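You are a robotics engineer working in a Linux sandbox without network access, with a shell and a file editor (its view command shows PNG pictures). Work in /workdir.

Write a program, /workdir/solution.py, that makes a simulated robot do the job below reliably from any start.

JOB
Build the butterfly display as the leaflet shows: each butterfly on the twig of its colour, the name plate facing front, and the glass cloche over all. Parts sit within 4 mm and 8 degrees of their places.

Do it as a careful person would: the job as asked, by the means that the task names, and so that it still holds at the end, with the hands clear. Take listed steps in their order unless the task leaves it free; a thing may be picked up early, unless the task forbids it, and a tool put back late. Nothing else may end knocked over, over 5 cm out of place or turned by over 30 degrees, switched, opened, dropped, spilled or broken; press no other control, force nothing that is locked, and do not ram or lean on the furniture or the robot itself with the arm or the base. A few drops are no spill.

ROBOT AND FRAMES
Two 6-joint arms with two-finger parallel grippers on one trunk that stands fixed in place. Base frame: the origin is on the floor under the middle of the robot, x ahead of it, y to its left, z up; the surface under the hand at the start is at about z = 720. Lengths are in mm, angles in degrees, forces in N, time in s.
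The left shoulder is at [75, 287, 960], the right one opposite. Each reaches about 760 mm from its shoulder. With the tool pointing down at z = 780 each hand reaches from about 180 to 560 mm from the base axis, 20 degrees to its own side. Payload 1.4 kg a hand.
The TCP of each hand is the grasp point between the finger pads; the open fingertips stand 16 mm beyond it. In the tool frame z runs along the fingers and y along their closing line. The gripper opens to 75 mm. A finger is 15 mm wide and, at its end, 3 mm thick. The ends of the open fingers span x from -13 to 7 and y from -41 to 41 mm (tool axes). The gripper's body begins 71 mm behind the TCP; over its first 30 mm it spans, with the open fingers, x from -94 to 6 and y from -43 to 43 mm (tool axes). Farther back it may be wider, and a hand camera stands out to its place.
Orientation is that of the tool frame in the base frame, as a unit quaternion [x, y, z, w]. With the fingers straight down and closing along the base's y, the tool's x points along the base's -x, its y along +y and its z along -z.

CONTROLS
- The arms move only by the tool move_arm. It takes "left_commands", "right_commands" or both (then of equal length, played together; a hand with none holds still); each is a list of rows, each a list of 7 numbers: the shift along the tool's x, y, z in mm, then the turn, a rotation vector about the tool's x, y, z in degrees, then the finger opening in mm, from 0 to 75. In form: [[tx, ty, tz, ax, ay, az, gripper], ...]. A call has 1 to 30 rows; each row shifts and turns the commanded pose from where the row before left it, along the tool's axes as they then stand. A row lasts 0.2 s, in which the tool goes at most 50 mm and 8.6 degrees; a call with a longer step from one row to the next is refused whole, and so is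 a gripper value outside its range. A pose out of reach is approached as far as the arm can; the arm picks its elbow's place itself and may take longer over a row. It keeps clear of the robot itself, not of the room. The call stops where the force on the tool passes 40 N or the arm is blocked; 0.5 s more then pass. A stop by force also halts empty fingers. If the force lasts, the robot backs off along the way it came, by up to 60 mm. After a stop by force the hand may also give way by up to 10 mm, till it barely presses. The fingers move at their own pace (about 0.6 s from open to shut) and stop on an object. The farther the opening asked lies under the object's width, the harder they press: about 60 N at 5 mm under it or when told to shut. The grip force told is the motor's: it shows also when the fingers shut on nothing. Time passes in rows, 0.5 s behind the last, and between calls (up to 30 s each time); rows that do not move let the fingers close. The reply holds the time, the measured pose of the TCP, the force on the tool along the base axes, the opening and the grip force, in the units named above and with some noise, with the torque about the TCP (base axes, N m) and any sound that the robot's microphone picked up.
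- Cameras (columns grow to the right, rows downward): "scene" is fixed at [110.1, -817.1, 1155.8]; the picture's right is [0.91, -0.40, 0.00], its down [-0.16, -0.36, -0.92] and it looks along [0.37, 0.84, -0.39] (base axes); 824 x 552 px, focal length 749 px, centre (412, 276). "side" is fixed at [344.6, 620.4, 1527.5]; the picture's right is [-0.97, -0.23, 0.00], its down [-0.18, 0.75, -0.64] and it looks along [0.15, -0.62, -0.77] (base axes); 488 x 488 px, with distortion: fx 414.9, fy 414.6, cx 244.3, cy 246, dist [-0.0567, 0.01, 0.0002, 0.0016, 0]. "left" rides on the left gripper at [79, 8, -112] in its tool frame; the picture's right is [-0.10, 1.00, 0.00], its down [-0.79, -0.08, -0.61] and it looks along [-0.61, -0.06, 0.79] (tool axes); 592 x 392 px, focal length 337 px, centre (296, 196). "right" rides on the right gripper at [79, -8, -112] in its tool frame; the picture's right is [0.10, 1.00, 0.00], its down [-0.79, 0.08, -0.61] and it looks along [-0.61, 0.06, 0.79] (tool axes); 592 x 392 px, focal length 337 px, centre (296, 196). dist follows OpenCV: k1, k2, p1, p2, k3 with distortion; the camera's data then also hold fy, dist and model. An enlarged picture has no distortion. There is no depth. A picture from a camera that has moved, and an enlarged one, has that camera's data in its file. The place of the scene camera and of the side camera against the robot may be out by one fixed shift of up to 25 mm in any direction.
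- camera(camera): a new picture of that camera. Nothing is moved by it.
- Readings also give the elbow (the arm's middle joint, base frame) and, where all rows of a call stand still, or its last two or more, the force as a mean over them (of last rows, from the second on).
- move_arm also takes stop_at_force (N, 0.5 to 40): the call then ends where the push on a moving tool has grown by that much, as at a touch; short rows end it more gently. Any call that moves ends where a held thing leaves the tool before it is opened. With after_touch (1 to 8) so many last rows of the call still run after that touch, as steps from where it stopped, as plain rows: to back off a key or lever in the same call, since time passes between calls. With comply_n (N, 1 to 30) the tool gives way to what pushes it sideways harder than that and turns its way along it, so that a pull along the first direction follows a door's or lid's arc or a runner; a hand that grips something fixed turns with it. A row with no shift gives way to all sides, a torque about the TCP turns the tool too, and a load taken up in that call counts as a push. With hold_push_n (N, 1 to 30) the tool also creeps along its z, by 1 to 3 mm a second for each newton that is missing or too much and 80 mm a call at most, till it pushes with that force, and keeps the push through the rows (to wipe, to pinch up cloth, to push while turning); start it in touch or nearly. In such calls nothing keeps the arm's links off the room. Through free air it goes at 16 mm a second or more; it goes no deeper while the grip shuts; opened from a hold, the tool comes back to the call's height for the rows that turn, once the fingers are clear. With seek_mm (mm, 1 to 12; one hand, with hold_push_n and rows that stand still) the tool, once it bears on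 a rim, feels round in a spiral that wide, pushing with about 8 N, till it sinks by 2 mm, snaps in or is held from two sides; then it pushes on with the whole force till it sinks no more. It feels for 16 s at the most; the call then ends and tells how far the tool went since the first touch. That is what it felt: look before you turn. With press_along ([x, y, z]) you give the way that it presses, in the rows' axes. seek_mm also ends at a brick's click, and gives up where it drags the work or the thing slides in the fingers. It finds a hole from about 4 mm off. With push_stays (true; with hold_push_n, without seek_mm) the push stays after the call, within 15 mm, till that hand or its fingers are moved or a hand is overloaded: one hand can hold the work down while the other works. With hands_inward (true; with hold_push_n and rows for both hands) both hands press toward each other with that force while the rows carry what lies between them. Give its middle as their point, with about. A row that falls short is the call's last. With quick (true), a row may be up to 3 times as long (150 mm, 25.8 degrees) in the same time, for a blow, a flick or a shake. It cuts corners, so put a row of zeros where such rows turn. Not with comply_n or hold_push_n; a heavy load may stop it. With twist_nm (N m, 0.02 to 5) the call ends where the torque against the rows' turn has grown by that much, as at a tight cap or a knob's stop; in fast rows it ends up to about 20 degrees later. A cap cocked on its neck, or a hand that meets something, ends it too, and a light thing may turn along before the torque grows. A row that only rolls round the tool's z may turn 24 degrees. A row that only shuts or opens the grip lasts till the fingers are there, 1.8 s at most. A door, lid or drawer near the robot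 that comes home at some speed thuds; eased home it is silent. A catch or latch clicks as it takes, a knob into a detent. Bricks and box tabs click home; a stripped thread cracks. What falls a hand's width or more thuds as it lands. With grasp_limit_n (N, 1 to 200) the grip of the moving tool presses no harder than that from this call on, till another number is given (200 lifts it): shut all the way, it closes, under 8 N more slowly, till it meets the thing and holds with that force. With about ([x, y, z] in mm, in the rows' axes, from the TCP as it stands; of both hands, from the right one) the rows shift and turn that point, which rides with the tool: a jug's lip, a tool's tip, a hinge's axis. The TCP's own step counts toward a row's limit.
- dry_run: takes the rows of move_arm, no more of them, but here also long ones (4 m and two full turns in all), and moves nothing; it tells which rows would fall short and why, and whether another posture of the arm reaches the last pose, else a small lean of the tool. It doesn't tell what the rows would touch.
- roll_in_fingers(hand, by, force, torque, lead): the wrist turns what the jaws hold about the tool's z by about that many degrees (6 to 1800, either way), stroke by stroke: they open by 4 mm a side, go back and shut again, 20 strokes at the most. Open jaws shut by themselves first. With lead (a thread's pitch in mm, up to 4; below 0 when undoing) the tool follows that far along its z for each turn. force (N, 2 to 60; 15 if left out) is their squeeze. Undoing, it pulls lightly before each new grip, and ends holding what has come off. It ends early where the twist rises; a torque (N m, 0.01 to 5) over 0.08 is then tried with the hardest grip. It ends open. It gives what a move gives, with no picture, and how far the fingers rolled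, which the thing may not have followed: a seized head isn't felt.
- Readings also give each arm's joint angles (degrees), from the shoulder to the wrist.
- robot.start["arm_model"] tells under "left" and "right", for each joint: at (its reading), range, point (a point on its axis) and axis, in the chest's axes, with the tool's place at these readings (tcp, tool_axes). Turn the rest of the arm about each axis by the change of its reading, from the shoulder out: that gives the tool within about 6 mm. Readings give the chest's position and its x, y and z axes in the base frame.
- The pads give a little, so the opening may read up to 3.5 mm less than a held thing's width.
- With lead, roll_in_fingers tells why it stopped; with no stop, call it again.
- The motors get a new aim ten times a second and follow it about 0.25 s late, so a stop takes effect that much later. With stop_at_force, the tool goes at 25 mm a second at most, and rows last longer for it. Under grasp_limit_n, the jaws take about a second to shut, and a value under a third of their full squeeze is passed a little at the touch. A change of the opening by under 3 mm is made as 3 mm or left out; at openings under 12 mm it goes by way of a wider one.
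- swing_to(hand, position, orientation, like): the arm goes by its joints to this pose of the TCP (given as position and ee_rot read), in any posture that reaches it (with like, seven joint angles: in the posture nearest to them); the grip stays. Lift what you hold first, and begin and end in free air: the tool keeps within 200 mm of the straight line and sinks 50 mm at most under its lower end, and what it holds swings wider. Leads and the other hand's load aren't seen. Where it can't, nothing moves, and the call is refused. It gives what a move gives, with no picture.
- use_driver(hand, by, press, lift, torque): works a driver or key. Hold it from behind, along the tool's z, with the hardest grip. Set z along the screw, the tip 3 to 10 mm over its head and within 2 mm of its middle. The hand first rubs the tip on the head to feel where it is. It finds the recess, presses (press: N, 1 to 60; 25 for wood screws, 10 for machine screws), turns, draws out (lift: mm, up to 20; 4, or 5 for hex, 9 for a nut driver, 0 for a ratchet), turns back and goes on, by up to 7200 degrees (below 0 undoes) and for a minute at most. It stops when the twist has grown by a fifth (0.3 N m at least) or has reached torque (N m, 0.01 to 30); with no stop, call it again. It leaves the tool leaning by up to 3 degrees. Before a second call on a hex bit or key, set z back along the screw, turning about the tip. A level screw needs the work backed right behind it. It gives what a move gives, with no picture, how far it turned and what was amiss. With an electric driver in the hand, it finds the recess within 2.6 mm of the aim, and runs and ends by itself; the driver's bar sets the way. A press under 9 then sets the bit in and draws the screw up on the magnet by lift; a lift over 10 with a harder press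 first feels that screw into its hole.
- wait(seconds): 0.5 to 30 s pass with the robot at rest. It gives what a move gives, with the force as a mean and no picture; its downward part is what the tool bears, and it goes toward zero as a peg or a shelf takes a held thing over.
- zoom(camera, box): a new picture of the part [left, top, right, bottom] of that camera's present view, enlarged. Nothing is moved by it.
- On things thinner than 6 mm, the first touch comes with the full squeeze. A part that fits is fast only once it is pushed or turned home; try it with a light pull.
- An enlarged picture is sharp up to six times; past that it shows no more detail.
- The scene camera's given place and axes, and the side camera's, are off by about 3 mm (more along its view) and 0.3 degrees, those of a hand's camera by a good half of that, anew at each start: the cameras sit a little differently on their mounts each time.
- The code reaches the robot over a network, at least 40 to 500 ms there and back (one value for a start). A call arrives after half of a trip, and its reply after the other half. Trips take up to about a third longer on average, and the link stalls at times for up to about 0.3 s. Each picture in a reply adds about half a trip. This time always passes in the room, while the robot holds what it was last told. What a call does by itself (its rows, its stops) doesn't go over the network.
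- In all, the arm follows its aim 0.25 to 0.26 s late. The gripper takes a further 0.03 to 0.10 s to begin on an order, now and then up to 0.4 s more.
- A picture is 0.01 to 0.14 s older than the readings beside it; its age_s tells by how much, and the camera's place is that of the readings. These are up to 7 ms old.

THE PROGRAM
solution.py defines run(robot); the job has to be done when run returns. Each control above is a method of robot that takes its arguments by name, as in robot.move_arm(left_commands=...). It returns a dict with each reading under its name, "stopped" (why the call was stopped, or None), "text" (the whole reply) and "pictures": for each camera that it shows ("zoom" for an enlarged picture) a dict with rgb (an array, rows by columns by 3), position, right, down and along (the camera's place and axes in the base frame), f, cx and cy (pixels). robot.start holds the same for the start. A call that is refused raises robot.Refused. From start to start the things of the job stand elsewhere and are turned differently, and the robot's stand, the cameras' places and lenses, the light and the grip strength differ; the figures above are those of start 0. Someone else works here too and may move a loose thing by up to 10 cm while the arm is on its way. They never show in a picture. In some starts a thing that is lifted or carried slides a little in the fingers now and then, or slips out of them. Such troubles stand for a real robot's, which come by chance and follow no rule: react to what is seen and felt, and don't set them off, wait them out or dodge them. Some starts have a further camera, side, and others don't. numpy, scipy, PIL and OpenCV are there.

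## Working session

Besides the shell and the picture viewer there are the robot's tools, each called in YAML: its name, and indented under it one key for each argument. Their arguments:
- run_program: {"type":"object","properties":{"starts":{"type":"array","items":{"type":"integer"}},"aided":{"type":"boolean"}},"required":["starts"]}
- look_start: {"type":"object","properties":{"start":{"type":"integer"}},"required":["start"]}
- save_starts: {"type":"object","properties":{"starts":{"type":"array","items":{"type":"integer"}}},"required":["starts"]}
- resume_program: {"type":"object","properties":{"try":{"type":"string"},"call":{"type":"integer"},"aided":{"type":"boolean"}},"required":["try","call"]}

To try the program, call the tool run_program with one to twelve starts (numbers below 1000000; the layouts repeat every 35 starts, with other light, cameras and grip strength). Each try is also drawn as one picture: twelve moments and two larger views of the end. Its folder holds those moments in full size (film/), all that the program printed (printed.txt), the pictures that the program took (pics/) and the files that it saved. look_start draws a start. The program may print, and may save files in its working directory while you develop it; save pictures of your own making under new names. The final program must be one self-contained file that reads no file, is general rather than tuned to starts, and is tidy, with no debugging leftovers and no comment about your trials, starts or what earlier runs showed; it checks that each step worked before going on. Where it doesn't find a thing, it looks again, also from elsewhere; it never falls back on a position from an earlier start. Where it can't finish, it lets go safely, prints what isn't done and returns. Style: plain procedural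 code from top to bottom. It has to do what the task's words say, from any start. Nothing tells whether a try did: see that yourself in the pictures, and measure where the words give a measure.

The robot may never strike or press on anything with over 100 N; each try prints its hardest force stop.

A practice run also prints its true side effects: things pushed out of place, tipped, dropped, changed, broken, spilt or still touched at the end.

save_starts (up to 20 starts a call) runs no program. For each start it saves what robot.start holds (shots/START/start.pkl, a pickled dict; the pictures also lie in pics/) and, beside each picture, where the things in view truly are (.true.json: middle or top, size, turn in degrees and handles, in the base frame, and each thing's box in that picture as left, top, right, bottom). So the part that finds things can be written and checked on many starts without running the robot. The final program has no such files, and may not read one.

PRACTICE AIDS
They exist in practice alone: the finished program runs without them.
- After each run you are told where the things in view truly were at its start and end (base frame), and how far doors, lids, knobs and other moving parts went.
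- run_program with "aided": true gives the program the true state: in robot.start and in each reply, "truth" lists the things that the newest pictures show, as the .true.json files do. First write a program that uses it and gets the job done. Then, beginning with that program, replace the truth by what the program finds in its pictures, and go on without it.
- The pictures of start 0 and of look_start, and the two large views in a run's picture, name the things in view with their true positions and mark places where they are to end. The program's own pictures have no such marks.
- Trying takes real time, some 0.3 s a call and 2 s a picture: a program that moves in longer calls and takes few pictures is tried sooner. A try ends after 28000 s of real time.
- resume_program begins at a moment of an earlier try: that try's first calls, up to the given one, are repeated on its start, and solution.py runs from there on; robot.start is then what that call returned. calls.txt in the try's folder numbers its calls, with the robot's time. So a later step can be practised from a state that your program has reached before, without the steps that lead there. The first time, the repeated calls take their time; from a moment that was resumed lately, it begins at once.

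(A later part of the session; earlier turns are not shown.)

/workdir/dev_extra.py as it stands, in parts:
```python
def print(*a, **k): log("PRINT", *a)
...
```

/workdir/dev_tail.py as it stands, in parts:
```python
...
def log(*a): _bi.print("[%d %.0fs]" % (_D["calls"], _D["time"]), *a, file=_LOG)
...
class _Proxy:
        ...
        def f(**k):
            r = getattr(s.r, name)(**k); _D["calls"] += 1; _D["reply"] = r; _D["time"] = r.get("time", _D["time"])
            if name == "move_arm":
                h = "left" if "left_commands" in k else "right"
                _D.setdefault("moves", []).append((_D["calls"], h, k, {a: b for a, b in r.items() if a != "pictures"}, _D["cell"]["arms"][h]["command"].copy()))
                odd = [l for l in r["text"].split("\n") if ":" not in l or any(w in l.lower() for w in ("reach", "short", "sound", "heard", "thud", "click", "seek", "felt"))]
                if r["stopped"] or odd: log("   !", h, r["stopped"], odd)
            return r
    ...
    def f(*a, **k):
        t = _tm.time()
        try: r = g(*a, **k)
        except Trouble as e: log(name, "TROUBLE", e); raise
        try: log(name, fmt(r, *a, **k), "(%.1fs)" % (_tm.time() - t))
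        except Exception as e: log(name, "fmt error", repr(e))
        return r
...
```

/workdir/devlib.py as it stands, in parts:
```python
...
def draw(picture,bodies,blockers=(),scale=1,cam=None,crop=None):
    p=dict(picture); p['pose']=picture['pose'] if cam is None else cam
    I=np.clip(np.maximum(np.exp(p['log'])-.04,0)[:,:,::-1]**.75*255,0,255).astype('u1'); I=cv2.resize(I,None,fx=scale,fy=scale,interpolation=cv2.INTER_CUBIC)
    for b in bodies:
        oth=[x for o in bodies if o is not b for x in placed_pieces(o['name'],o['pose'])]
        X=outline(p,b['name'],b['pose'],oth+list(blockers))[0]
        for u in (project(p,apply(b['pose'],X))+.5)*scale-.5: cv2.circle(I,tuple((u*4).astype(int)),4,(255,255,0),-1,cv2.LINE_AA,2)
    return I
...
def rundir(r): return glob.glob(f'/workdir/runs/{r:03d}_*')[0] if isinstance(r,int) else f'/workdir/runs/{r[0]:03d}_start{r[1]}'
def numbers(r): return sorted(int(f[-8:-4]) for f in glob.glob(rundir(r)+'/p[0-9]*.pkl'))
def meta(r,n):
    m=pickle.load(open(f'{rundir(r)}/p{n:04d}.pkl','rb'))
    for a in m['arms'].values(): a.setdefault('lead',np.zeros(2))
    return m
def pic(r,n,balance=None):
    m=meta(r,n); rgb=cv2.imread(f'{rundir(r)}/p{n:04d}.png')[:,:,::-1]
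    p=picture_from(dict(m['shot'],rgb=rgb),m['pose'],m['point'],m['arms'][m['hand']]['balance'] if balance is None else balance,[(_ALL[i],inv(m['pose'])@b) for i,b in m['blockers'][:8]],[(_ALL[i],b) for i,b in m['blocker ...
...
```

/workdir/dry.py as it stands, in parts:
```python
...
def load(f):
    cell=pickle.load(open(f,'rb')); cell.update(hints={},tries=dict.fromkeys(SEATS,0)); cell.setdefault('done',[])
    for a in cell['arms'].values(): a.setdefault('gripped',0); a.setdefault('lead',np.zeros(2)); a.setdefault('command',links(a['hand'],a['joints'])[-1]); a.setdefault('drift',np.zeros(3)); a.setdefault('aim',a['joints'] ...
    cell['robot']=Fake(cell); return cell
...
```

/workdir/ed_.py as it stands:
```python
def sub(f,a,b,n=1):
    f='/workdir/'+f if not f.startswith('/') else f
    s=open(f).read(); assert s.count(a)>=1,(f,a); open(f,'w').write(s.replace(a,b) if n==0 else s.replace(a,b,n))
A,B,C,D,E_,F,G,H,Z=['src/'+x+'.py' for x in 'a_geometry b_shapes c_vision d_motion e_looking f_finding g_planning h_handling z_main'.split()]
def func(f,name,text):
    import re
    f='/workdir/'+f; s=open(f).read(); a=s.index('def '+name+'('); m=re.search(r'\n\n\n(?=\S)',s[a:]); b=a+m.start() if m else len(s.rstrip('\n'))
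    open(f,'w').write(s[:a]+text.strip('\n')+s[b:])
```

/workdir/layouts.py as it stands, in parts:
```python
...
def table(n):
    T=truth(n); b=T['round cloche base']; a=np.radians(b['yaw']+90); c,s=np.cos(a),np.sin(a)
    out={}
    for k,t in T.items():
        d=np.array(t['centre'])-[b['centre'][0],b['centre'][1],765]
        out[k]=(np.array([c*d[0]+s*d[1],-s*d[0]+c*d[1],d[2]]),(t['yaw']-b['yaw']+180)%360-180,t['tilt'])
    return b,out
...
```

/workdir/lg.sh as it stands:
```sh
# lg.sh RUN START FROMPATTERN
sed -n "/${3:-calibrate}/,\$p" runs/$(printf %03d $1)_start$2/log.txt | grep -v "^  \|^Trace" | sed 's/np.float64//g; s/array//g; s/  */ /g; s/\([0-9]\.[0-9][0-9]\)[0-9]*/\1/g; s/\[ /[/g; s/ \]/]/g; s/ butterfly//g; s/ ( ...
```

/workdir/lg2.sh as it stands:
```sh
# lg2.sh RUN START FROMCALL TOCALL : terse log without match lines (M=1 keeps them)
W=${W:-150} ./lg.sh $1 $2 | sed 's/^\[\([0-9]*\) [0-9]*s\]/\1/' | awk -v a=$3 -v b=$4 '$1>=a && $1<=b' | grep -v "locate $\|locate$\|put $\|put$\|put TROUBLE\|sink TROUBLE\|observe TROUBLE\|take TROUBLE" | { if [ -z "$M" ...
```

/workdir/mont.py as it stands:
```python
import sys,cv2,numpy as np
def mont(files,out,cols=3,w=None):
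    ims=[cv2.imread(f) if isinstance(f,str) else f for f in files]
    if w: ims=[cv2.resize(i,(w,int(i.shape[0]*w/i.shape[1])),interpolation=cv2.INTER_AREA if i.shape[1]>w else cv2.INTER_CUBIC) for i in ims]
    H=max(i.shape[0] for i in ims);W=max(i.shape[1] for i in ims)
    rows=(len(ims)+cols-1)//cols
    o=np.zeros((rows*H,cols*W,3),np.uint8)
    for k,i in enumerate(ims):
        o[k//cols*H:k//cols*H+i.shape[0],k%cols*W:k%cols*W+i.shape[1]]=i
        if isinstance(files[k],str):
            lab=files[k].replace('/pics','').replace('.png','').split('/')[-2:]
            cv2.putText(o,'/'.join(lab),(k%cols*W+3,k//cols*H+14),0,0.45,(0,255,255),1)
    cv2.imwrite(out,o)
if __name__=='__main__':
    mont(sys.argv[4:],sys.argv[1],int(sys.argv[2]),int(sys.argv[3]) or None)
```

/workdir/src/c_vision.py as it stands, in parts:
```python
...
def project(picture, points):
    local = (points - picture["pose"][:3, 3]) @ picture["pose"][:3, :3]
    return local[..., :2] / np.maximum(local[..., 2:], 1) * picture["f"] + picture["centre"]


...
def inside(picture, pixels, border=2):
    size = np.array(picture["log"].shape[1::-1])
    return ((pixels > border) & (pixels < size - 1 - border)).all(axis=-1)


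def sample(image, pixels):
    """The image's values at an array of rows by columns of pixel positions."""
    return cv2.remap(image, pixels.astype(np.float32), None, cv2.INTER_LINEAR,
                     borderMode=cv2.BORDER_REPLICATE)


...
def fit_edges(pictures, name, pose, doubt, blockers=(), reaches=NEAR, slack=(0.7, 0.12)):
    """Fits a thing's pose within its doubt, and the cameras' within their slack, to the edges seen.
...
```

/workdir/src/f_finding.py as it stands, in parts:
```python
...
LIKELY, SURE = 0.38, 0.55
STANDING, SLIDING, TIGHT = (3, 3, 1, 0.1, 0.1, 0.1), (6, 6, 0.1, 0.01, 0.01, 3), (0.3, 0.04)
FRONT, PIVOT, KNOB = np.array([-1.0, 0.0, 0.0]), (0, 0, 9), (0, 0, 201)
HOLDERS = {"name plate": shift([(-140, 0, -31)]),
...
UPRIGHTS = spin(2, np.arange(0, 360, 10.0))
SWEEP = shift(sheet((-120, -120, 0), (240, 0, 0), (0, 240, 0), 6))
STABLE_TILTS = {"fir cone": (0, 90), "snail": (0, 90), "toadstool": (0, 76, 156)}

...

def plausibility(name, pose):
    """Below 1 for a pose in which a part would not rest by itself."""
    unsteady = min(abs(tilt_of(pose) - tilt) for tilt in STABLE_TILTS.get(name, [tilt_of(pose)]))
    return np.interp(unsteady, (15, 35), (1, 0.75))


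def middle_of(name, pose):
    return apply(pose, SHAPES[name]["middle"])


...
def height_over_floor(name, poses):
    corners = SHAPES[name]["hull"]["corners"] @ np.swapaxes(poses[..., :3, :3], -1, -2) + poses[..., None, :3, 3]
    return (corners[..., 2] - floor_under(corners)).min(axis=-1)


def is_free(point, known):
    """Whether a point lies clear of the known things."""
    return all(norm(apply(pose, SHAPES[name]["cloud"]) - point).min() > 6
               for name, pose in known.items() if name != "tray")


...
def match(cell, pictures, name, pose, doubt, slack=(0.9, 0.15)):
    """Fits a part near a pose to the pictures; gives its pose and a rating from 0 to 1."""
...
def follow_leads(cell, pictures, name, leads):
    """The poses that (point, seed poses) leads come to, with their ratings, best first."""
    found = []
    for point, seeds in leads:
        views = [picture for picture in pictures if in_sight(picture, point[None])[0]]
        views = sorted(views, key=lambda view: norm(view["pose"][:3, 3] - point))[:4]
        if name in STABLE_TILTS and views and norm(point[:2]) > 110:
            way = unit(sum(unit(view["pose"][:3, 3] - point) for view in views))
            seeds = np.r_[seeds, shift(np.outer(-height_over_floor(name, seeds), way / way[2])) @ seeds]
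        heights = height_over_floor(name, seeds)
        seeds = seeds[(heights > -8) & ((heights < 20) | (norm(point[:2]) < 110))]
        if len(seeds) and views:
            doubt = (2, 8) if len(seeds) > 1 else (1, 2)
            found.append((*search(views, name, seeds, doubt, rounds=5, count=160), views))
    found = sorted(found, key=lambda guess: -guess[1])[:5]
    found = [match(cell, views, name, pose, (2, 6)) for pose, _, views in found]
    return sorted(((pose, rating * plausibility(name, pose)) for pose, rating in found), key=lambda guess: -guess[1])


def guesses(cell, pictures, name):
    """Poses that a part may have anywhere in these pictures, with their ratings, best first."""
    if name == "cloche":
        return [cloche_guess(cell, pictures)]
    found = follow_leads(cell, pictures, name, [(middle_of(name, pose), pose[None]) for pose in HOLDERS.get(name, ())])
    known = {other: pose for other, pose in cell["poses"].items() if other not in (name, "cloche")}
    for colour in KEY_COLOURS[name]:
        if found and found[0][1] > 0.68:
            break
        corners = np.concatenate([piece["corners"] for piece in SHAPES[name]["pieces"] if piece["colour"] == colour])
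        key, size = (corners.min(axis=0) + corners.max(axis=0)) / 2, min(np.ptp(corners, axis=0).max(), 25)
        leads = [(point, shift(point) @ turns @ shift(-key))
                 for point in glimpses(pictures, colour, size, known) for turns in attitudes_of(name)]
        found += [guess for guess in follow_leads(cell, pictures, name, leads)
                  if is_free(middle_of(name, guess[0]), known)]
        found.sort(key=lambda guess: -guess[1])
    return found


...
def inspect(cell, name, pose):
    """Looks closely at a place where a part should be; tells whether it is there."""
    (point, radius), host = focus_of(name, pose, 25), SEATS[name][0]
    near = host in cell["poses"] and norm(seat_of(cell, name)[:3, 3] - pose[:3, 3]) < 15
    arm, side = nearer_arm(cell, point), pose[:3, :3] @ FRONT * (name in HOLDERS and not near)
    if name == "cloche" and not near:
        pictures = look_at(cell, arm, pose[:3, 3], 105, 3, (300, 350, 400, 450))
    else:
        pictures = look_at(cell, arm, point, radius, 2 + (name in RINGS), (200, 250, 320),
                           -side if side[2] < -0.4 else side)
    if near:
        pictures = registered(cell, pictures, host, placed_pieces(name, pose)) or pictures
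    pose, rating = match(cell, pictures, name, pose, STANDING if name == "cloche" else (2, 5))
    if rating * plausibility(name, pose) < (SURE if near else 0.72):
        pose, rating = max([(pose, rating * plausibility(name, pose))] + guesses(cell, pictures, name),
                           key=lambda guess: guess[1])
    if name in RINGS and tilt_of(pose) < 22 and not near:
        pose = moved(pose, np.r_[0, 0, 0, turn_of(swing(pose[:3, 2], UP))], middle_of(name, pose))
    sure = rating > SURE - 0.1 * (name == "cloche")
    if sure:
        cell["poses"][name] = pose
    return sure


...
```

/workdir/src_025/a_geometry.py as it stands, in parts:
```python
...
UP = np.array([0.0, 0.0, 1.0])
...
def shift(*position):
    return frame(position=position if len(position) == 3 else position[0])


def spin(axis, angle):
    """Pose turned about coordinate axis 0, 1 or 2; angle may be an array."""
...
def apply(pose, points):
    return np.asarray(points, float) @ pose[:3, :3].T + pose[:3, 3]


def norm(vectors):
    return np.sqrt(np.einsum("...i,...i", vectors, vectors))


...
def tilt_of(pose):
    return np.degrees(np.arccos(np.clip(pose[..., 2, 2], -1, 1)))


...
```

```bash
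cd /workdir && export OMP_NUM_THREADS=1 && cat > t2.py <<'E'
exec(open('/workdir/devlib.py').read())
r=(25,22); name='snail'
def P(last):
    ns=[n for n in numbers(r) if n<=last][-3:]; return [pic(r,n) for n in ns], meta(r,ns[-1])
p,M=P(124); cell=dict(M,done=[],hints={}); look_at=lambda *a,**k:p
cp=pickle.load(open(rundir(r)+'/cp0118.pkl','rb')); inspect(cell,name,cp['poses'][name]); true=cell['poses'][name]
ims=[]
for last in (124,137,149):
    p,M=P(last); cell=dict(M,done=[],hints={})
    t=time.time(); q,ra=match(cell,p,name,true,(2,5)); f=fit_edges(p,name,q,(2,5),slack=(.9,.15))
    print(last,ra,f['support'],f['piece_shares'],height_over_floor(name,q),tilt_of(q),time.time()-t)
    ims+=[draw(x,[dict(name=name,pose=f['pose'])]) for x in f['pictures']]
cv2.imwrite('v/a.png',np.vstack([np.hstack([cv2.resize(i,(440,291)) for i in ims[k:k+3]]) for k in (0,3,6)]))
E
python3 t2.py
```

```text
124 0.7879918566537245 0.848297213622291 [0.85 0.78 0.81 0.86 0.5  0.92] 1.836860132151628 90.69206231696465 0.5053253173828125
137 0.7825077759839584 0.8440366972477065 [0.86 0.82 0.82 0.85 0.45 0.91] 1.2822691658055163 90.83142318011646 0.5624630451202393
149 0.7721982064677525 0.8302469135802469 [0.81 0.8  0.82 0.85 0.45 0.91] 1.1005554375514848 91.61420350371495 0.5270671844482422
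```

View /workdir/v/a.png

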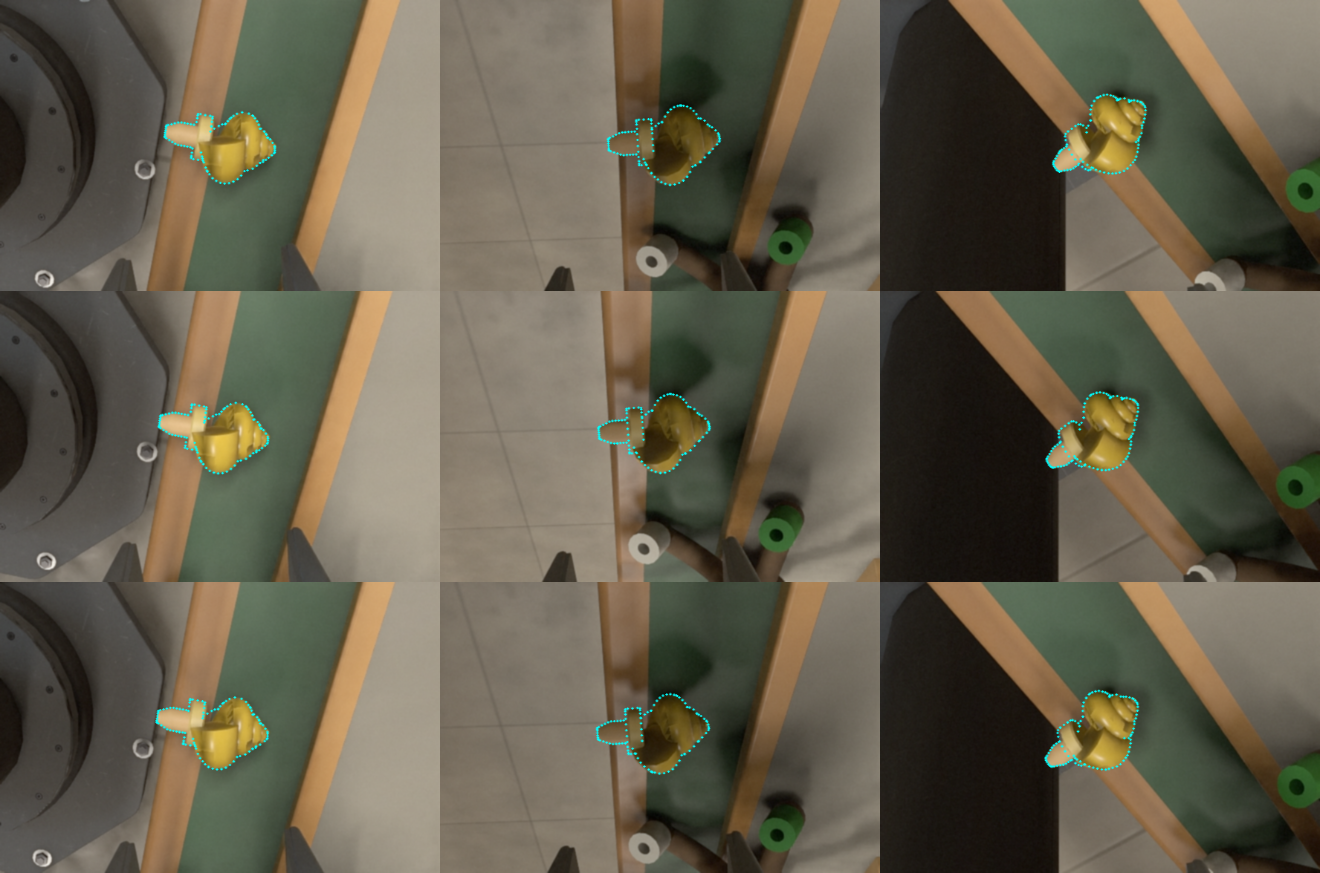

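```bash
cd /workdir && export OMP_NUM_THREADS=1 && python3 - <<'E'
from ed_ import *
sub(F,'''STABLE_TILTS = {"fir cone": (0, 90), "snail": (0, 90), "toadstool": (0, 76, 156)}''','''STABLE_TILTS = {"fir cone": (0, 90), "snail": (0, 90, 65), "toadstool": (0, 76, 156)}''')
sub(F,'''def plausibility(name, pose):''','''def tumbled(pose):
    """The snail standing and lying in all directions, with its shell where it is."""
    attitudes = np.r_[UPRIGHTS[:1], UPRIGHTS[::3] @ spin(1, 82)]
    return shift(apply(pose, SHELL)) @ attitudes @ shift(-SHELL)


def plausibility(name, pose):''')
sub(F,'''FRONT, PIVOT, KNOB = np.array([-1.0, 0.0, 0.0]), (0, 0, 9), (0, 0, 201)''','''FRONT, PIVOT, SHELL, KNOB = np.array([-1.0, 0.0, 0.0]), 9 * UP, 19 * UP, 201 * UP''')
sub(F,'''    if rating * plausibility(name, pose) < (SURE if near else 0.72):
        pose, rating = max([(pose, rating * plausibility(name, pose))] + guesses(cell, pictures, name),
                           key=lambda guess: guess[1])
''','''    if rating * plausibility(name, pose) < (SURE if near else 0.72):
        pose, rating = best_first(name, [(pose, rating)] + guesses(cell, pictures, name))[0]
    if name == "snail" and not near:
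        pose, rating = best_first(name, [match(cell, pictures, name, each, (2, 6))
                                         for each in (pose, *tumbled(pose))])[0]
''')
sub(F,'''    found = [match(cell, views, name, pose, (2, 6)) for pose, _, views in found]
    return sorted(((pose, rating * plausibility(name, pose)) for pose, rating in found), key=lambda guess: -guess[1])
''','''    return best_first(name, [match(cell, views, name, pose, (2, 6)) for pose, _, views in found])
''')
sub(F,'''def middle_of(name, pose):''','''def best_first(name, found):
    """Sorts (pose, rating) guesses by how well they are rated and how well the part would rest so."""
    return sorted(found, key=lambda guess: -guess[1] * plausibility(name, guess[0]))


def middle_of(name, pose):''')
sub(F,'''        found += [guess for guess in follow_leads(cell, pictures, name, leads)
                  if is_free(middle_of(name, guess[0]), known)]
        found.sort(key=lambda guess: -guess[1])
''','''        found = best_first(name, found + [guess for guess in follow_leads(cell, pictures, name, leads)
                                          if is_free(middle_of(name, guess[0]), known)])
''')
sub(F,'''        if found and found[0][1] > 0.68:''','''        if found and found[0][1] * plausibility(name, found[0][0]) > 0.68:''')
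E
(N=snail python3 orn.py 25/4 25/22 25/11 20/2 20/15 21/13 > /tmp/o1 2>&1 &  N=snail python3 orn.py 25/14 25/21 25/24 21/3 21/18 21/7 21/0 > /tmp/o2 2>&1; wait); cat /tmp/o1 /tmp/o2
```

```text
25/4 120 snai dy-1 T 90 -> True 91 [-1.  1.  2.] | right r0.69 s0.82 peg0.89 t91 h1 | wrong r0.61 s0.57 peg0.71 t63 h4
25/22 124 snai dy-5 T 90 -> True 91 [-1.  1.  2.] | right r0.79 s0.84 peg0.92 t91 h1 | wrong r0.62 s0.61 peg0.14 t10 h-7
25/22 137 snai dy1 T 90 -> True 89 [-0.  2.  3.] | right r0.77 s0.76 peg0.91 t89 h2 | wrong r0.62 s0.56 peg0.38 t45 h8
25/22 149 snai dy-64 T 90 -> True 92 [-0.  1.  2.] | right r0.78 s0.86 peg0.89 t92 h0 | wrong r0.68 s0.61 peg0.30 t61 h-5
25/11 122 snai dy11 T 0 -> True 0 [2. 5. 2.] | right r0.86 s0.91 peg0.81 t2 h2 | wrong r0.66 s0.56 peg0.06 t82 h12
20/2 123 snai dy6 T 0 -> True 0 [ 2. -1.  1.] | right r0.86 s0.91 peg0.85 t1 h0 | wrong r0.69 s0.67 peg0.29 t62 h6
20/15 194 snai dy3 T 0 -> True 0 [1. 1. 1.] | right r0.83 s0.90 peg0.85 t1 h1 | wrong r0.66 s0.54 peg0.12 t67 h7
21/13 128 snai dy2 T 0 -> True 0 [-3. -4.  1.] | right r0.86 s0.91 peg0.68 t1 h1 | wrong r0.66 s0.52 peg0.12 t79 h7
25/14 129 snai dy2 T 0 -> True 0 [ 1. -0.  1.] | right r0.85 s0.88 peg0.53 t2 h1 | wrong r0.65 s0.57 peg0.07 t71 h6
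25/21 136 snai dy2 T 90 -> True 88 [-3.  1.  3.] | right r0.84 s0.89 peg0.92 t88 h2 | wrong r0.66 s0.61 peg0.14 t2 h-7
25/24 106 snai dy5 T 0 -> True 0 [-1.  0.  1.] | right r0.87 s0.95 peg0.83 t1 h1 | wrong r0.68 s0.61 peg0.08 t89 h5
21/3 133 snai dy2 T 0 -> True 0 [0. 0. 0.] | right r0.77 s0.82 peg0.28 t1 h-0 | wrong r0.62 s0.53 peg0.20 t78 h7
21/3 168 snai dy18 T 0 -> True 57 [105.  -2.  -3.] | right r0.63 s0.55 peg0.15 t9 h-4 | wrong r0.84 s0.82 peg0.92 t57 h1
21/3 174 snai dy15 T 0 -> True 56 [106.  -2.  -4.] | right r0.60 s0.55 peg0.14 t15 h-6 | wrong r0.79 s0.79 peg0.81 t56 h0
21/3 272 snai dy10 T 0 -> True 56 [106.  -2.  -4.] | right r0.63 s0.61 peg0.12 t16 h-6 | wrong r0.81 s0.79 peg0.84 t56 h-0
21/18 133 snai dy24 T 0 -> True 0 [-2.  0.  0.] | right r0.80 s0.88 peg0.74 t1 h0 | wrong r0.66 s0.67 peg0.07 t75 h7
21/0 126 snai dy1 T 0 -> True 0 [-2. -0.  1.] | right r0.79 s0.85 peg0.88 t1 h1 | wrong r0.62 s0.57 peg0.12 t74 h9
```

```bash
cd /workdir && export OMP_NUM_THREADS=1 && sed -i 's/"snail": (0, 90, 65)/"snail": (0, 90, 57)/' src/f_finding.py && cat layouts.py | head -30; python3 - <<'E'
import layouts,numpy as np
np.set_printoptions(precision=0,suppress=True)
for s in range(25):
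    T=layouts.table(s)[1]
    print(s,[(k[:9],np.round(v[0]).astype(int).tolist(),round(v[1]),round(v[2])) for k,v in T.items() if 'butterfly' not in k and 'plate' not in k and 'base' not in k and 'branch' not in k])
E
cat sh.py; grep -n "fir cone" runs/025_start24/log.txt | head -8 | cut -c1-160
```

```text
import json,glob,numpy as np
def truth(n):
    out={}
    for f in sorted(glob.glob(f'/workdir/shots/{n}/pics/*.true.json')):
        d=json.load(open(f))
        for t in (d if isinstance(d,list) else d.get('things',d)): out[t['name']]=t
    return out
def table(n):
    T=truth(n); b=T['round cloche base']; a=np.radians(b['yaw']+90); c,s=np.cos(a),np.sin(a)
    out={}
    for k,t in T.items():
        d=np.array(t['centre'])-[b['centre'][0],b['centre'][1],765]
        out[k]=(np.array([c*d[0]+s*d[1],-s*d[0]+c*d[1],d[2]]),(t['yaw']-b['yaw']+180)%360-180,t['tilt'])
    return b,out
if __name__=='__main__':
    for n in range(25):
        b,o=table(n); s=f"{n:2d} B{b['centre'][0]:.0f},{b['centre'][1]:.0f},{b['yaw']+90:.0f}"
        for k in ('lower branch','upper branch','fir cone','toadstool','snail shell'):
            if k in o: p,y,t=o[k]; s+=f" |{k[0]} {p[0]:.0f},{p[1]:.0f},{p[2]:.0f} y{y:.0f} t{t}"
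            else: s+=f" |{k[0]} -"
        ex=[k for k in o if 'cloche' in k and 'base' not in k]
        print(s,[(o[k][0].round()) for k in ex])
0 [('snail she', [-61, 317, -21], 33, 0), ('toadstool', [-133, 444, -15], -90, 0), ('fir cone', [-148, 335, -14], -127, 0)]
1 [('snail she', [-70, 267, -21], -145, 0), ('toadstool', [-142, 353, -15], -177, 0), ('fir cone', [-142, 416, -14], -25, 0)]
2 [('snail she', [-68, 458, -30], 119, 0), ('toadstool', [-70, 341, -27], -12, 76), ('fir cone', [-127, 286, -14], 94, 0)]
3 [('snail she', [-17, 465, -30], 72, 0), ('toadstool', [-140, 328, -15], 32, 0), ('fir cone', [-128, 458, -23], -27, 0)]
4 [('snail she', [-46, 513, -34], 127, 90), ('toadstool', [-148, 315, -15], -82, 0), ('fir cone', [-68, 389, -14], -155, 0)]
5 [('snail she', [8, 216, -21], 6, 0), ('toadstool', [-73, 378, -15], -121, 0), ('fir cone', [-44, 480, -23], 141, 0)]
6 [('snail she', [-151, 320, -21], -24, 0), ('toadstool', [-58, 331, -15], 83, 0), ('fir cone', [-69, 482, -23], -61, 0)]
7 [('snail she', [-77, 481, -30], 19, 0), ('toadstool', [-139, 405, -15], -57, 0), ('fir cone', [-144, 287, -14], 46, 0)]
8 [('snail she', [-52, 344, -21], 97, 0), ('toadstool', [8, 470, -24], -128, 0), ('fir cone', [-94, 478, -23], -100, 0)]
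9 [('snail she', [-91, 483, -30], 148, 0), ('toadstool', [-62, 306, -15], 0, 0), ('fir cone', [-132, 433, -14], 160, 0)]
10 [('snail she', [-38, 465, -30], 141, 0), ('toadstool', [-151, 297, -15], -99, 0), ('fir cone', [-114, 473, -23], 129, 0)]
11 [('snail she', [-97, 439, -21], 169, 0), ('toadstool', [-201, 314, -25], 132, 156), ('fir cone', [8, 222, -14], -14, 0)]
12 [('snail she', [-144, 285, -21], 128, 0), ('toadstool', [-139, 415, -15], 102, 0), ('fir cone', [-44, 487, -23], 86, 0)]
13 [('snail she', [-140, 411, -21], -81, 0), ('toadstool', [14, 478, -24], -61, 0), ('fir cone', [-135, 260, -14], -66, 0)]
14 [('snail she', [-73, 280, -21], -87, 0), ('toadstool', [-96, 527, -36], -77, 76), ('fir cone', [-148, 225, -14], -122, 0)]
15 [('snail she', [-137, 309, -21], 80, 0), ('toadstool', [-151, 389, -15], -73, 0), ('fir cone', [-54, 331, -26], 15, 90)]
16 [('snail she', [-102, 470, -30], 78, 0), ('toadstool', [-140, 251, -15], 162, 0), ('fir cone', [-139, 460, -23], 117, 0)]
17 [('snail she', [-25, 208, -21], 35, 0), ('toadstool', [-11, 484, -24], -155, 0), ('fir cone', [-145, 342, -14], 110, 0)]
18 [('snail she', [-71, 359, -21], 168, 0), ('toadstool', [17, 469, -24], -23, 0), ('fir cone', [-27, 476, -23], -19, 0)]
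19 [('snail she', [-61, 364, -21], -108, 0), ('toadstool', [-138, 397, -15], -86, 0), ('fir cone', [-148, 305, -14], 2, 0)]
20 [('snail she', [8, 213, -21], -9, 0), ('toadstool', [-112, 481, -24], -67, 0), ('fir cone', [-53, 364, -14], -86, 0)]
21 [('snail she', [-92, 478, -34], -98, 90), ('toadstool', [-58, 325, -15], -155, 0), ('fir cone', [-81, 225, -14], -152, 0)]
22 [('snail she', [-199, 304, -34], -177, 90), ('toadstool', [-40, 242, -15], 174, 0), ('fir cone', [-33, 468, -23], -139, 0)]
23 [('snail she', [-139, 281, -21], 118, 0), ('toadstool', [-64, 459, -24], 56, 0), ('fir cone', [-148, 481, -23], 56, 0)]
24 [('snail she', [-148, 329, -21], -32, 0), ('toadstool', [-142, 438, -15], -58, 0), ('fir cone', [193, 231, -35], -180, 90)]
# sh.py RUN START items...   item = #fit  or picture number
import sys
from devlib import *
r=(int(sys.argv[1]),int(sys.argv[2])); L=pickle.load(open(rundir(r)+'/log.pkl','rb')); out=[]; W=int(os.environ.get('W',592)); COLS=int(os.environ.get('C',3))
for it in sys.argv[3:]:
    if it[0]=='f':
        call,ns,bodies,cams=L['fits'][int(it[1:])]
        for n,cam in zip(ns,cams):
            p=pic(r,n); I=draw(p,bodies,(),1,cam) if not os.environ.get('RAW') else draw(p,[]); out.append((I,f'{it} p{n} {p["hand"]}'))
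    else: p=pic(r,int(it)); out.append((draw(p,[]),f'p{it} {p["hand"]}'))
ims=[]
for I,t in out:
    I=cv2.resize(I,(W,W*392//592),interpolation=cv2.INTER_AREA if W<592 else cv2.INTER_CUBIC); cv2.putText(I,t,(4,14),0,.5,(0,255,255),1); ims.append(I)
while len(ims)%COLS: ims.append(ims[0]*0)
cv2.imwrite('/workdir/v/a.png',np.vstack([np.hstack(ims[i:i+COLS]) for i in range(0,len(ims),COLS)]))
18:[75 109s] guesses fir cone [0.84 0.84 0.8 ] (array([192., 232., -37.]), 'tilt 91')
19:[75 109s] ===== fir cone
20:[81 148s] match #1 [77, 79, 81] fir cone [172.2 233.  -36.7  -4.6  89.2  -4.2] d[ 2.1  1.1 -0.6 -0.5 -1.9 -0.9] r0.88 s0.90 (0.4s)
22:[81 148s] is_seated fir cone False [206.2 276.  -28.   -4.6  89.2  -4.2] (0.0s)
24:[81 148s] PRINT fir cone: no grip reaches both the part and its seat
25:[81 148s] ===== fir cone
26:[87 154s] match #2 [83, 85, 87] fir cone [171.9 233.1 -36.4  -2.9  89.1  -2.4] d[-0.3  0.1  0.3  2.2 -0.2  0. ] r0.87 s0.90 (0.4s)
28:[87 154s] is_seated fir cone False [205.9 276.1 -27.7  -2.9  89.1  -2.4] (0.0s)
```

```bash
cd /workdir && export OMP_NUM_THREADS=1 && ls runs/025_start24/*.png | head -40 | tr '\n' ' '; W=440 python3 sh.py 25 24 77 79 81; python3 - <<'E'
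import cv2,glob,numpy as np
a=cv2.imread('v/a.png'); ims=[cv2.resize(cv2.imread(glob.glob(f'shots/{s}/pics/*scene.png')[0]),(660,442)) for s in (24,0)]
cv2.imwrite('v/a.png',np.vstack([a,np.hstack(ims)]))
E
```

```text
runs/025_start24/film.png runs/025_start24/p0004.png runs/025_start24/p0005.png runs/025_start24/p0007.png runs/025_start24/p0009.png runs/025_start24/p0011.png runs/025_start24/p0013.png runs/025_start24/p0015.png runs/025_start24/p0017.png runs/025_start24/p0019.png runs/025_start24/p0021.png runs/025_start24/p0023.png runs/025_start24/p0025.png runs/025_start24/p0028.png runs/025_start24/p0030.png runs/025_start24/p0032.png runs/025_start24/p0034.png runs/025_start24/p0036.png runs/025_start24/p0038.png runs/025_start24/p0040.png runs/025_start24/p0042.png runs/025_start24/p0044.png runs/025_start24/p0046.png runs/025_start24/p0049.png runs/025_start24/p0051.png runs/025_start24/p0053.png runs/025_start24/p0055.png runs/025_start24/p0057.png runs/025_start24/p0059.png runs/025_start24/p0061.png runs/025_start24/p0063.png runs/025_start24/p0065.png runs/025_start24/p0067.png runs/025_start24/p0069.png runs/025_start24/p0071.png runs/025_start24/p0073.png runs/025_start24/p0075.png runs/025_start24/p0077.png runs/025_start24/p0079.png runs/025_start24/p0081.png 
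```

View /workdir/v/a.png

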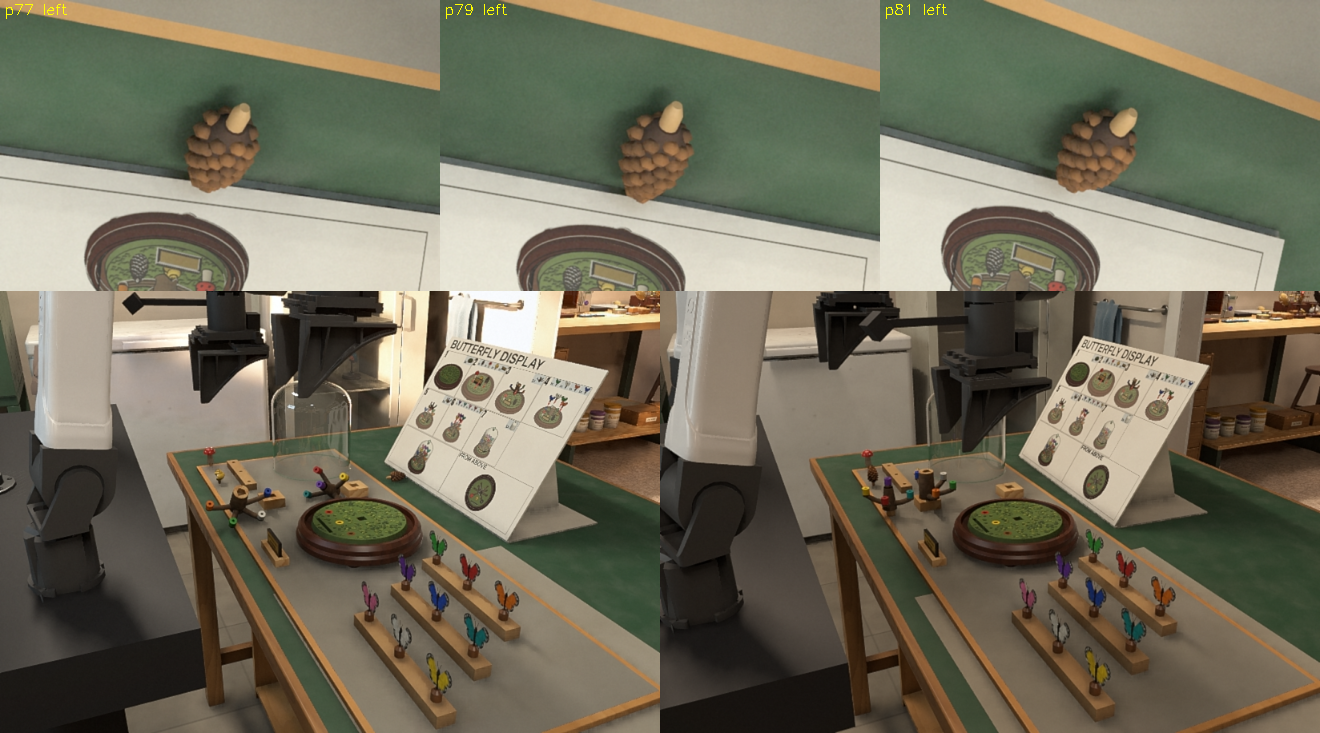

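```bash
cd /workdir && export OMP_NUM_THREADS=1 && cat > t2.py <<'E'
exec(open('/workdir/devlib.py').read())
# orthographic top views at z=-44 from wide hand pictures
rows=[]
for r in [(25,24),(25,4),(25,11),(25,14),(25,21),(25,22),(21,0),(21,13),(21,18),(21,3),(21,7),(20,2)]:
    best=None
    ys,xs=np.meshgrid(np.arange(380,-120,-1.),np.arange(260,120,-1.))
    X=np.stack([xs,ys,0*xs-44],-1)
    acc=np.zeros(xs.shape+(3,)); got=np.zeros(xs.shape,bool)
    for n in numbers(r)[2:40]:
        m=meta(r,n)
        if 'base' not in m['poses'] or n<20 or 26<n<40: continue
        p=pic(r,n); px=project(p,X); ok=inside(p,px)&~got
        if ok.sum()<2000: continue
        acc[ok]=np.exp(sample(p['log'],px))[ok]; got|=ok
    I=np.uint8(np.clip(acc[...,::-1]**.75*255,0,255)).copy()
    for x in (172,210): cv2.line(I,(0,260-x),(30,260-x),(0,255,255)); cv2.line(I,(230,260-x),(260,260-x),(0,255,255))
    for y in (0,100,200,300): cv2.line(I,(380-y,130),(380-y,140),(0,255,255))
    cv2.putText(I,str(r),(4,14),0,.5,(0,255,255),1); rows.append(I)
cv2.imwrite('v/a.png',np.vstack([np.hstack(rows[i:i+3]) for i in range(0,12,3)]))
E
python3 t2.py
```

```text
(no output)
```

View /workdir/v/a.png

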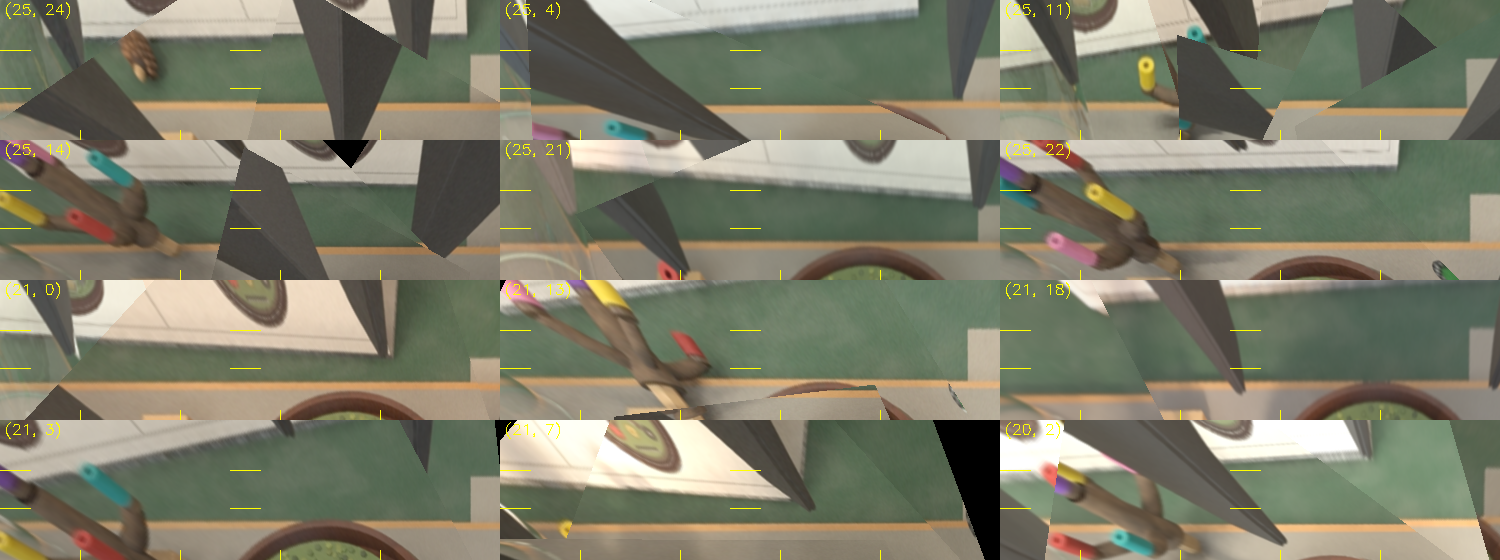

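```bash
cd /workdir && export OMP_NUM_THREADS=1 && cat > t2.py <<'E'
exec(open('/workdir/devlib.py').read())
for s in (4,11,21,22,24,14):
    L=pickle.load(open(rundir((25,s))+'/log.pkl','rb'))['moves']
    d=np.array([(c,len(k[h+'_commands']),norm(np.array(r[h+'_position'])-cmd[:3,3]),norm(np.array(r[h+'_contact_force']))) for c,h,k,r,cmd in L])
    print(s,len(d),np.percentile(d[:,2],[50,90,95]).round(1),[(int(a),int(b),round(c),round(f)) for a,b,c,f in d if c>7][:22])
E
python3 t2.py; grep -h " ! " runs/025_start*/log.txt | sed 's/^[^!]*//' | cut -c1-260 | sort | uniq -c | sort -rn | head -12; W=200 ./lg2.sh 25 14 75 400 | tail -42 | cut -c1-150
```

```text
4 580 [ 2.7  5.9 52. ] [(91, 30, 239, 7), (114, 30, 231, 11), (132, 30, 166, 4), (248, 18, 92, 3), (810, 11, 42, 7), (811, 5, 40, 6), (812, 5, 40, 5), (813, 5, 40, 6), (814, 5, 35, 7), (815, 4, 33, 7), (817, 18, 54, 9), (819, 4, 47, 4), (824, 3, 51, 7), (825, 3, 50, 7), (826, 3, 51, 5), (831, 3, 51, 7), (832, 3, 51, 7), (837, 3, 57, 4), (838, 3, 55, 5), (839, 3, 55, 5), (840, 4, 57, 5), (841, 3, 51, 6)]
11 551 [ 4.4 15.2 60.5] [(24, 20, 9, 12), (58, 11, 23, 5), (76, 20, 8, 6), (78, 16, 8, 3), (80, 9, 9, 3), (82, 15, 8, 6), (83, 5, 12, 1), (84, 3, 8, 1), (86, 6, 9, 2), (88, 4, 9, 1), (89, 3, 10, 1), (90, 2, 8, 1), (91, 5, 12, 1), (92, 4, 12, 1), (93, 14, 11, 13), (94, 4, 14, 2), (95, 3, 17, 1), (99, 4, 16, 1), (100, 3, 16, 2), (101, 3, 16, 1), (104, 3, 15, 1), (105, 3, 13, 8)]
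21 577 [ 3.   6.5 49.8] [(149, 30, 59, 3), (189, 30, 81, 8), (283, 30, 94, 3), (554, 5, 8, 2), (555, 4, 7, 6), (588, 30, 68, 2), (820, 10, 38, 6), (821, 5, 38, 6), (822, 5, 38, 6), (823, 5, 35, 6), (824, 5, 30, 8), (825, 4, 29, 7), (827, 18, 50, 7), (829, 3, 53, 4), (830, 3, 54, 4), (831, 3, 49, 6), (836, 3, 57, 4), (837, 3, 52, 6), (838, 3, 56, 4), (839, 4, 53, 5), (840, 3, 54, 5), (841, 3, 54, 4)]
22 232 [2.5 4.8 6.2] [(58, 11, 17, 2), (91, 30, 94, 1), (110, 3, 11, 3), (111, 3, 8, 4), (170, 4, 10, 3), (171, 3, 13, 2), (173, 4, 7, 3), (174, 3, 12, 5), (295, 14, 62, 2), (361, 3, 7, 2)]
24 138 [2.1 3.9 5.4] [(104, 30, 59, 3), (208, 14, 68, 7)]
14 115 [ 3.1  9.7 27.7] [(103, 18, 91, 1), (135, 4, 16, 14), (136, 4, 23, 21), (137, 4, 38, 23), (138, 5, 49, 29), (139, 5, 60, 32), (140, 4, 56, 3), (146, 30, 42, 9), (148, 4, 9, 1), (163, 4, 7, 4), (169, 3, 7, 2), (170, 3, 14, 4), (171, 3, 17, 3), (174, 3, 7, 3), (175, 3, 7, 4), (176, 3, 10, 4), (177, 3, 15, 12), (178, 4, 7, 2), (179, 3, 7, 1)]
      1 ! left stopped in row 2 (left hand): the force on the tool passed its limit at 46 N (the readings are from after the stop); the commanded pose is now the measured one []
      1 ! left None ["left hand out of reach, approached as far as the arm can: row 9 (row 9: the arm would meet the robot's body; short by 4.0 mm and 2.0 degrees)"]
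      1 ! left None ["left hand out of reach, approached as far as the arm can: row 13 (row 13: the arm would meet the robot's body; short by 43.0 mm and 4.0 degrees)"]
      1 ! left None ["left hand out of reach, approached as far as the arm can: row 12 (row 12: the arm would meet the robot's body; short by 7.0 mm and 1.0 degrees)"]
      1 ! left None ["left hand out of reach, approached as far as the arm can: row 12 (row 12: the arm would meet the robot's body; short by 32.0 mm and 4.0 degrees)"]
      1 ! left None ["left hand out of reach, approached as far as the arm can: row 12 (row 12: the arm would meet the robot's body; short by 14.0 mm and 1.0 degrees)"]
      1 ! left None ["left hand out of reach, approached as far as the arm can: row 10 (row 10: the arm would meet the robot's body; short by 13.0 mm and 7.0 degrees)"]
105 #4 base s0.95 tilt 0.0 yaw 0.0
105 fit_held #5 s0.86 d[-0.8 0.5 0.7 0.5 0.8 -0.1]
105 off [0.1 -0.3 21.3 0.4 1.2 -0.2]
111 #6 base s0.95 tilt 0.0 yaw 0.0
111 fit_held #7 s0.73 d[0. 0.1 0.5 0. -0.2 0.]
111 off [1.3 0.7 13.9 -0.1 -0.4 -0.1]
115 #8 base s0.89 tilt 0.0 yaw 0.0
115 fit_held #9 s0.80 d[-0.9 -3.8 1.8 -2.6 2.1 0.1]
115 off [-0.7 -3.3 4.3 -2.7 1.7 0.]
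118 #10 base s0.91 tilt 0.0 yaw 0.0
118 fit_held #11 s0.81 d[0.7 -0.8 -1.2 -2.3 -1.2 -0.3]
118 off [0.3 -0.4 -0.5 -2.3 -1.7 -0.4]
118 sink [-0.2 0.2 0.6]
123 #12 base s0.88 tilt 0.0 yaw 0.0
123 is_seated fir cone True [-0. 0.1 -0.5 -0.3 -0.7 1.1]
123 ===== snail
129 is_seated snail False [-36.7 279.1 -26.8 0. 0. -90.1]
129 plan snail merit -5 left [-1 1 18] y130 p30
134 is_seated snail False [-37.1 280.1 -26.5 0.1 0.1 -90.1]
140 ! left stopped in row 2 (left hand): the force on the tool passed its limit at 46 N (the readings are from after the stop); the commanded pose is 
144 take width 20.3
151 #17 base s0.93 tilt 0.0 yaw 0.0
151 fit_held #18 s0.72 d[-0.9 0.6 -0.2 11.9 19. 0.2]
151 off [-1. 4. 20.2 12.6 19.4 -0.2]
151 PRINT snail: it has turned in the fingers; trying again
152 plan snail merit -1 left [-5 3 18] y132 p8
157 #19 base s0.94 tilt 0.0 yaw 0.0
157 fit_held #20 s0.76 d[3.2 -0.9 1.7 6.7 -5.4 0.1]
157 off [3.6 -2. 22.8 6.3 -5.6 0.]
161 #21 base s0.91 tilt 0.0 yaw 0.0
161 fit_held #22 s0.82 d[0. -0.5 1. 0.9 0.2 0.]
161 off [1.6 -0.7 13.9 0.7 -0.2 -0.3]
167 #23 base s0.94 tilt 0.0 yaw 0.0
167 fit_held #24 s0.81 d[0.1 -0.2 0.2 -0. -0.2 -0.1]
167 off [-0.4 0.5 13. -0.2 0.2 -0.1]
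179 PRINT snail: it does not go in; trying again
180 PRINT snail: a pose is out of the left arm's reach
180 PRINT Stopped: a pose is out of the left arm's reach.
180 set_down TROUBLE there is no place to set it down
180 PRINT The left hand is not clear: there is no place to set it down.
181 PRINT Not done: snail, toadstool, name plate, lower branch, blue, white, green, orange, upper branch, pink, yellow, purple, teal, red, cloche.
181 PRINT calls 181 robot time 305 real 360 cpu 63 rss 490
```

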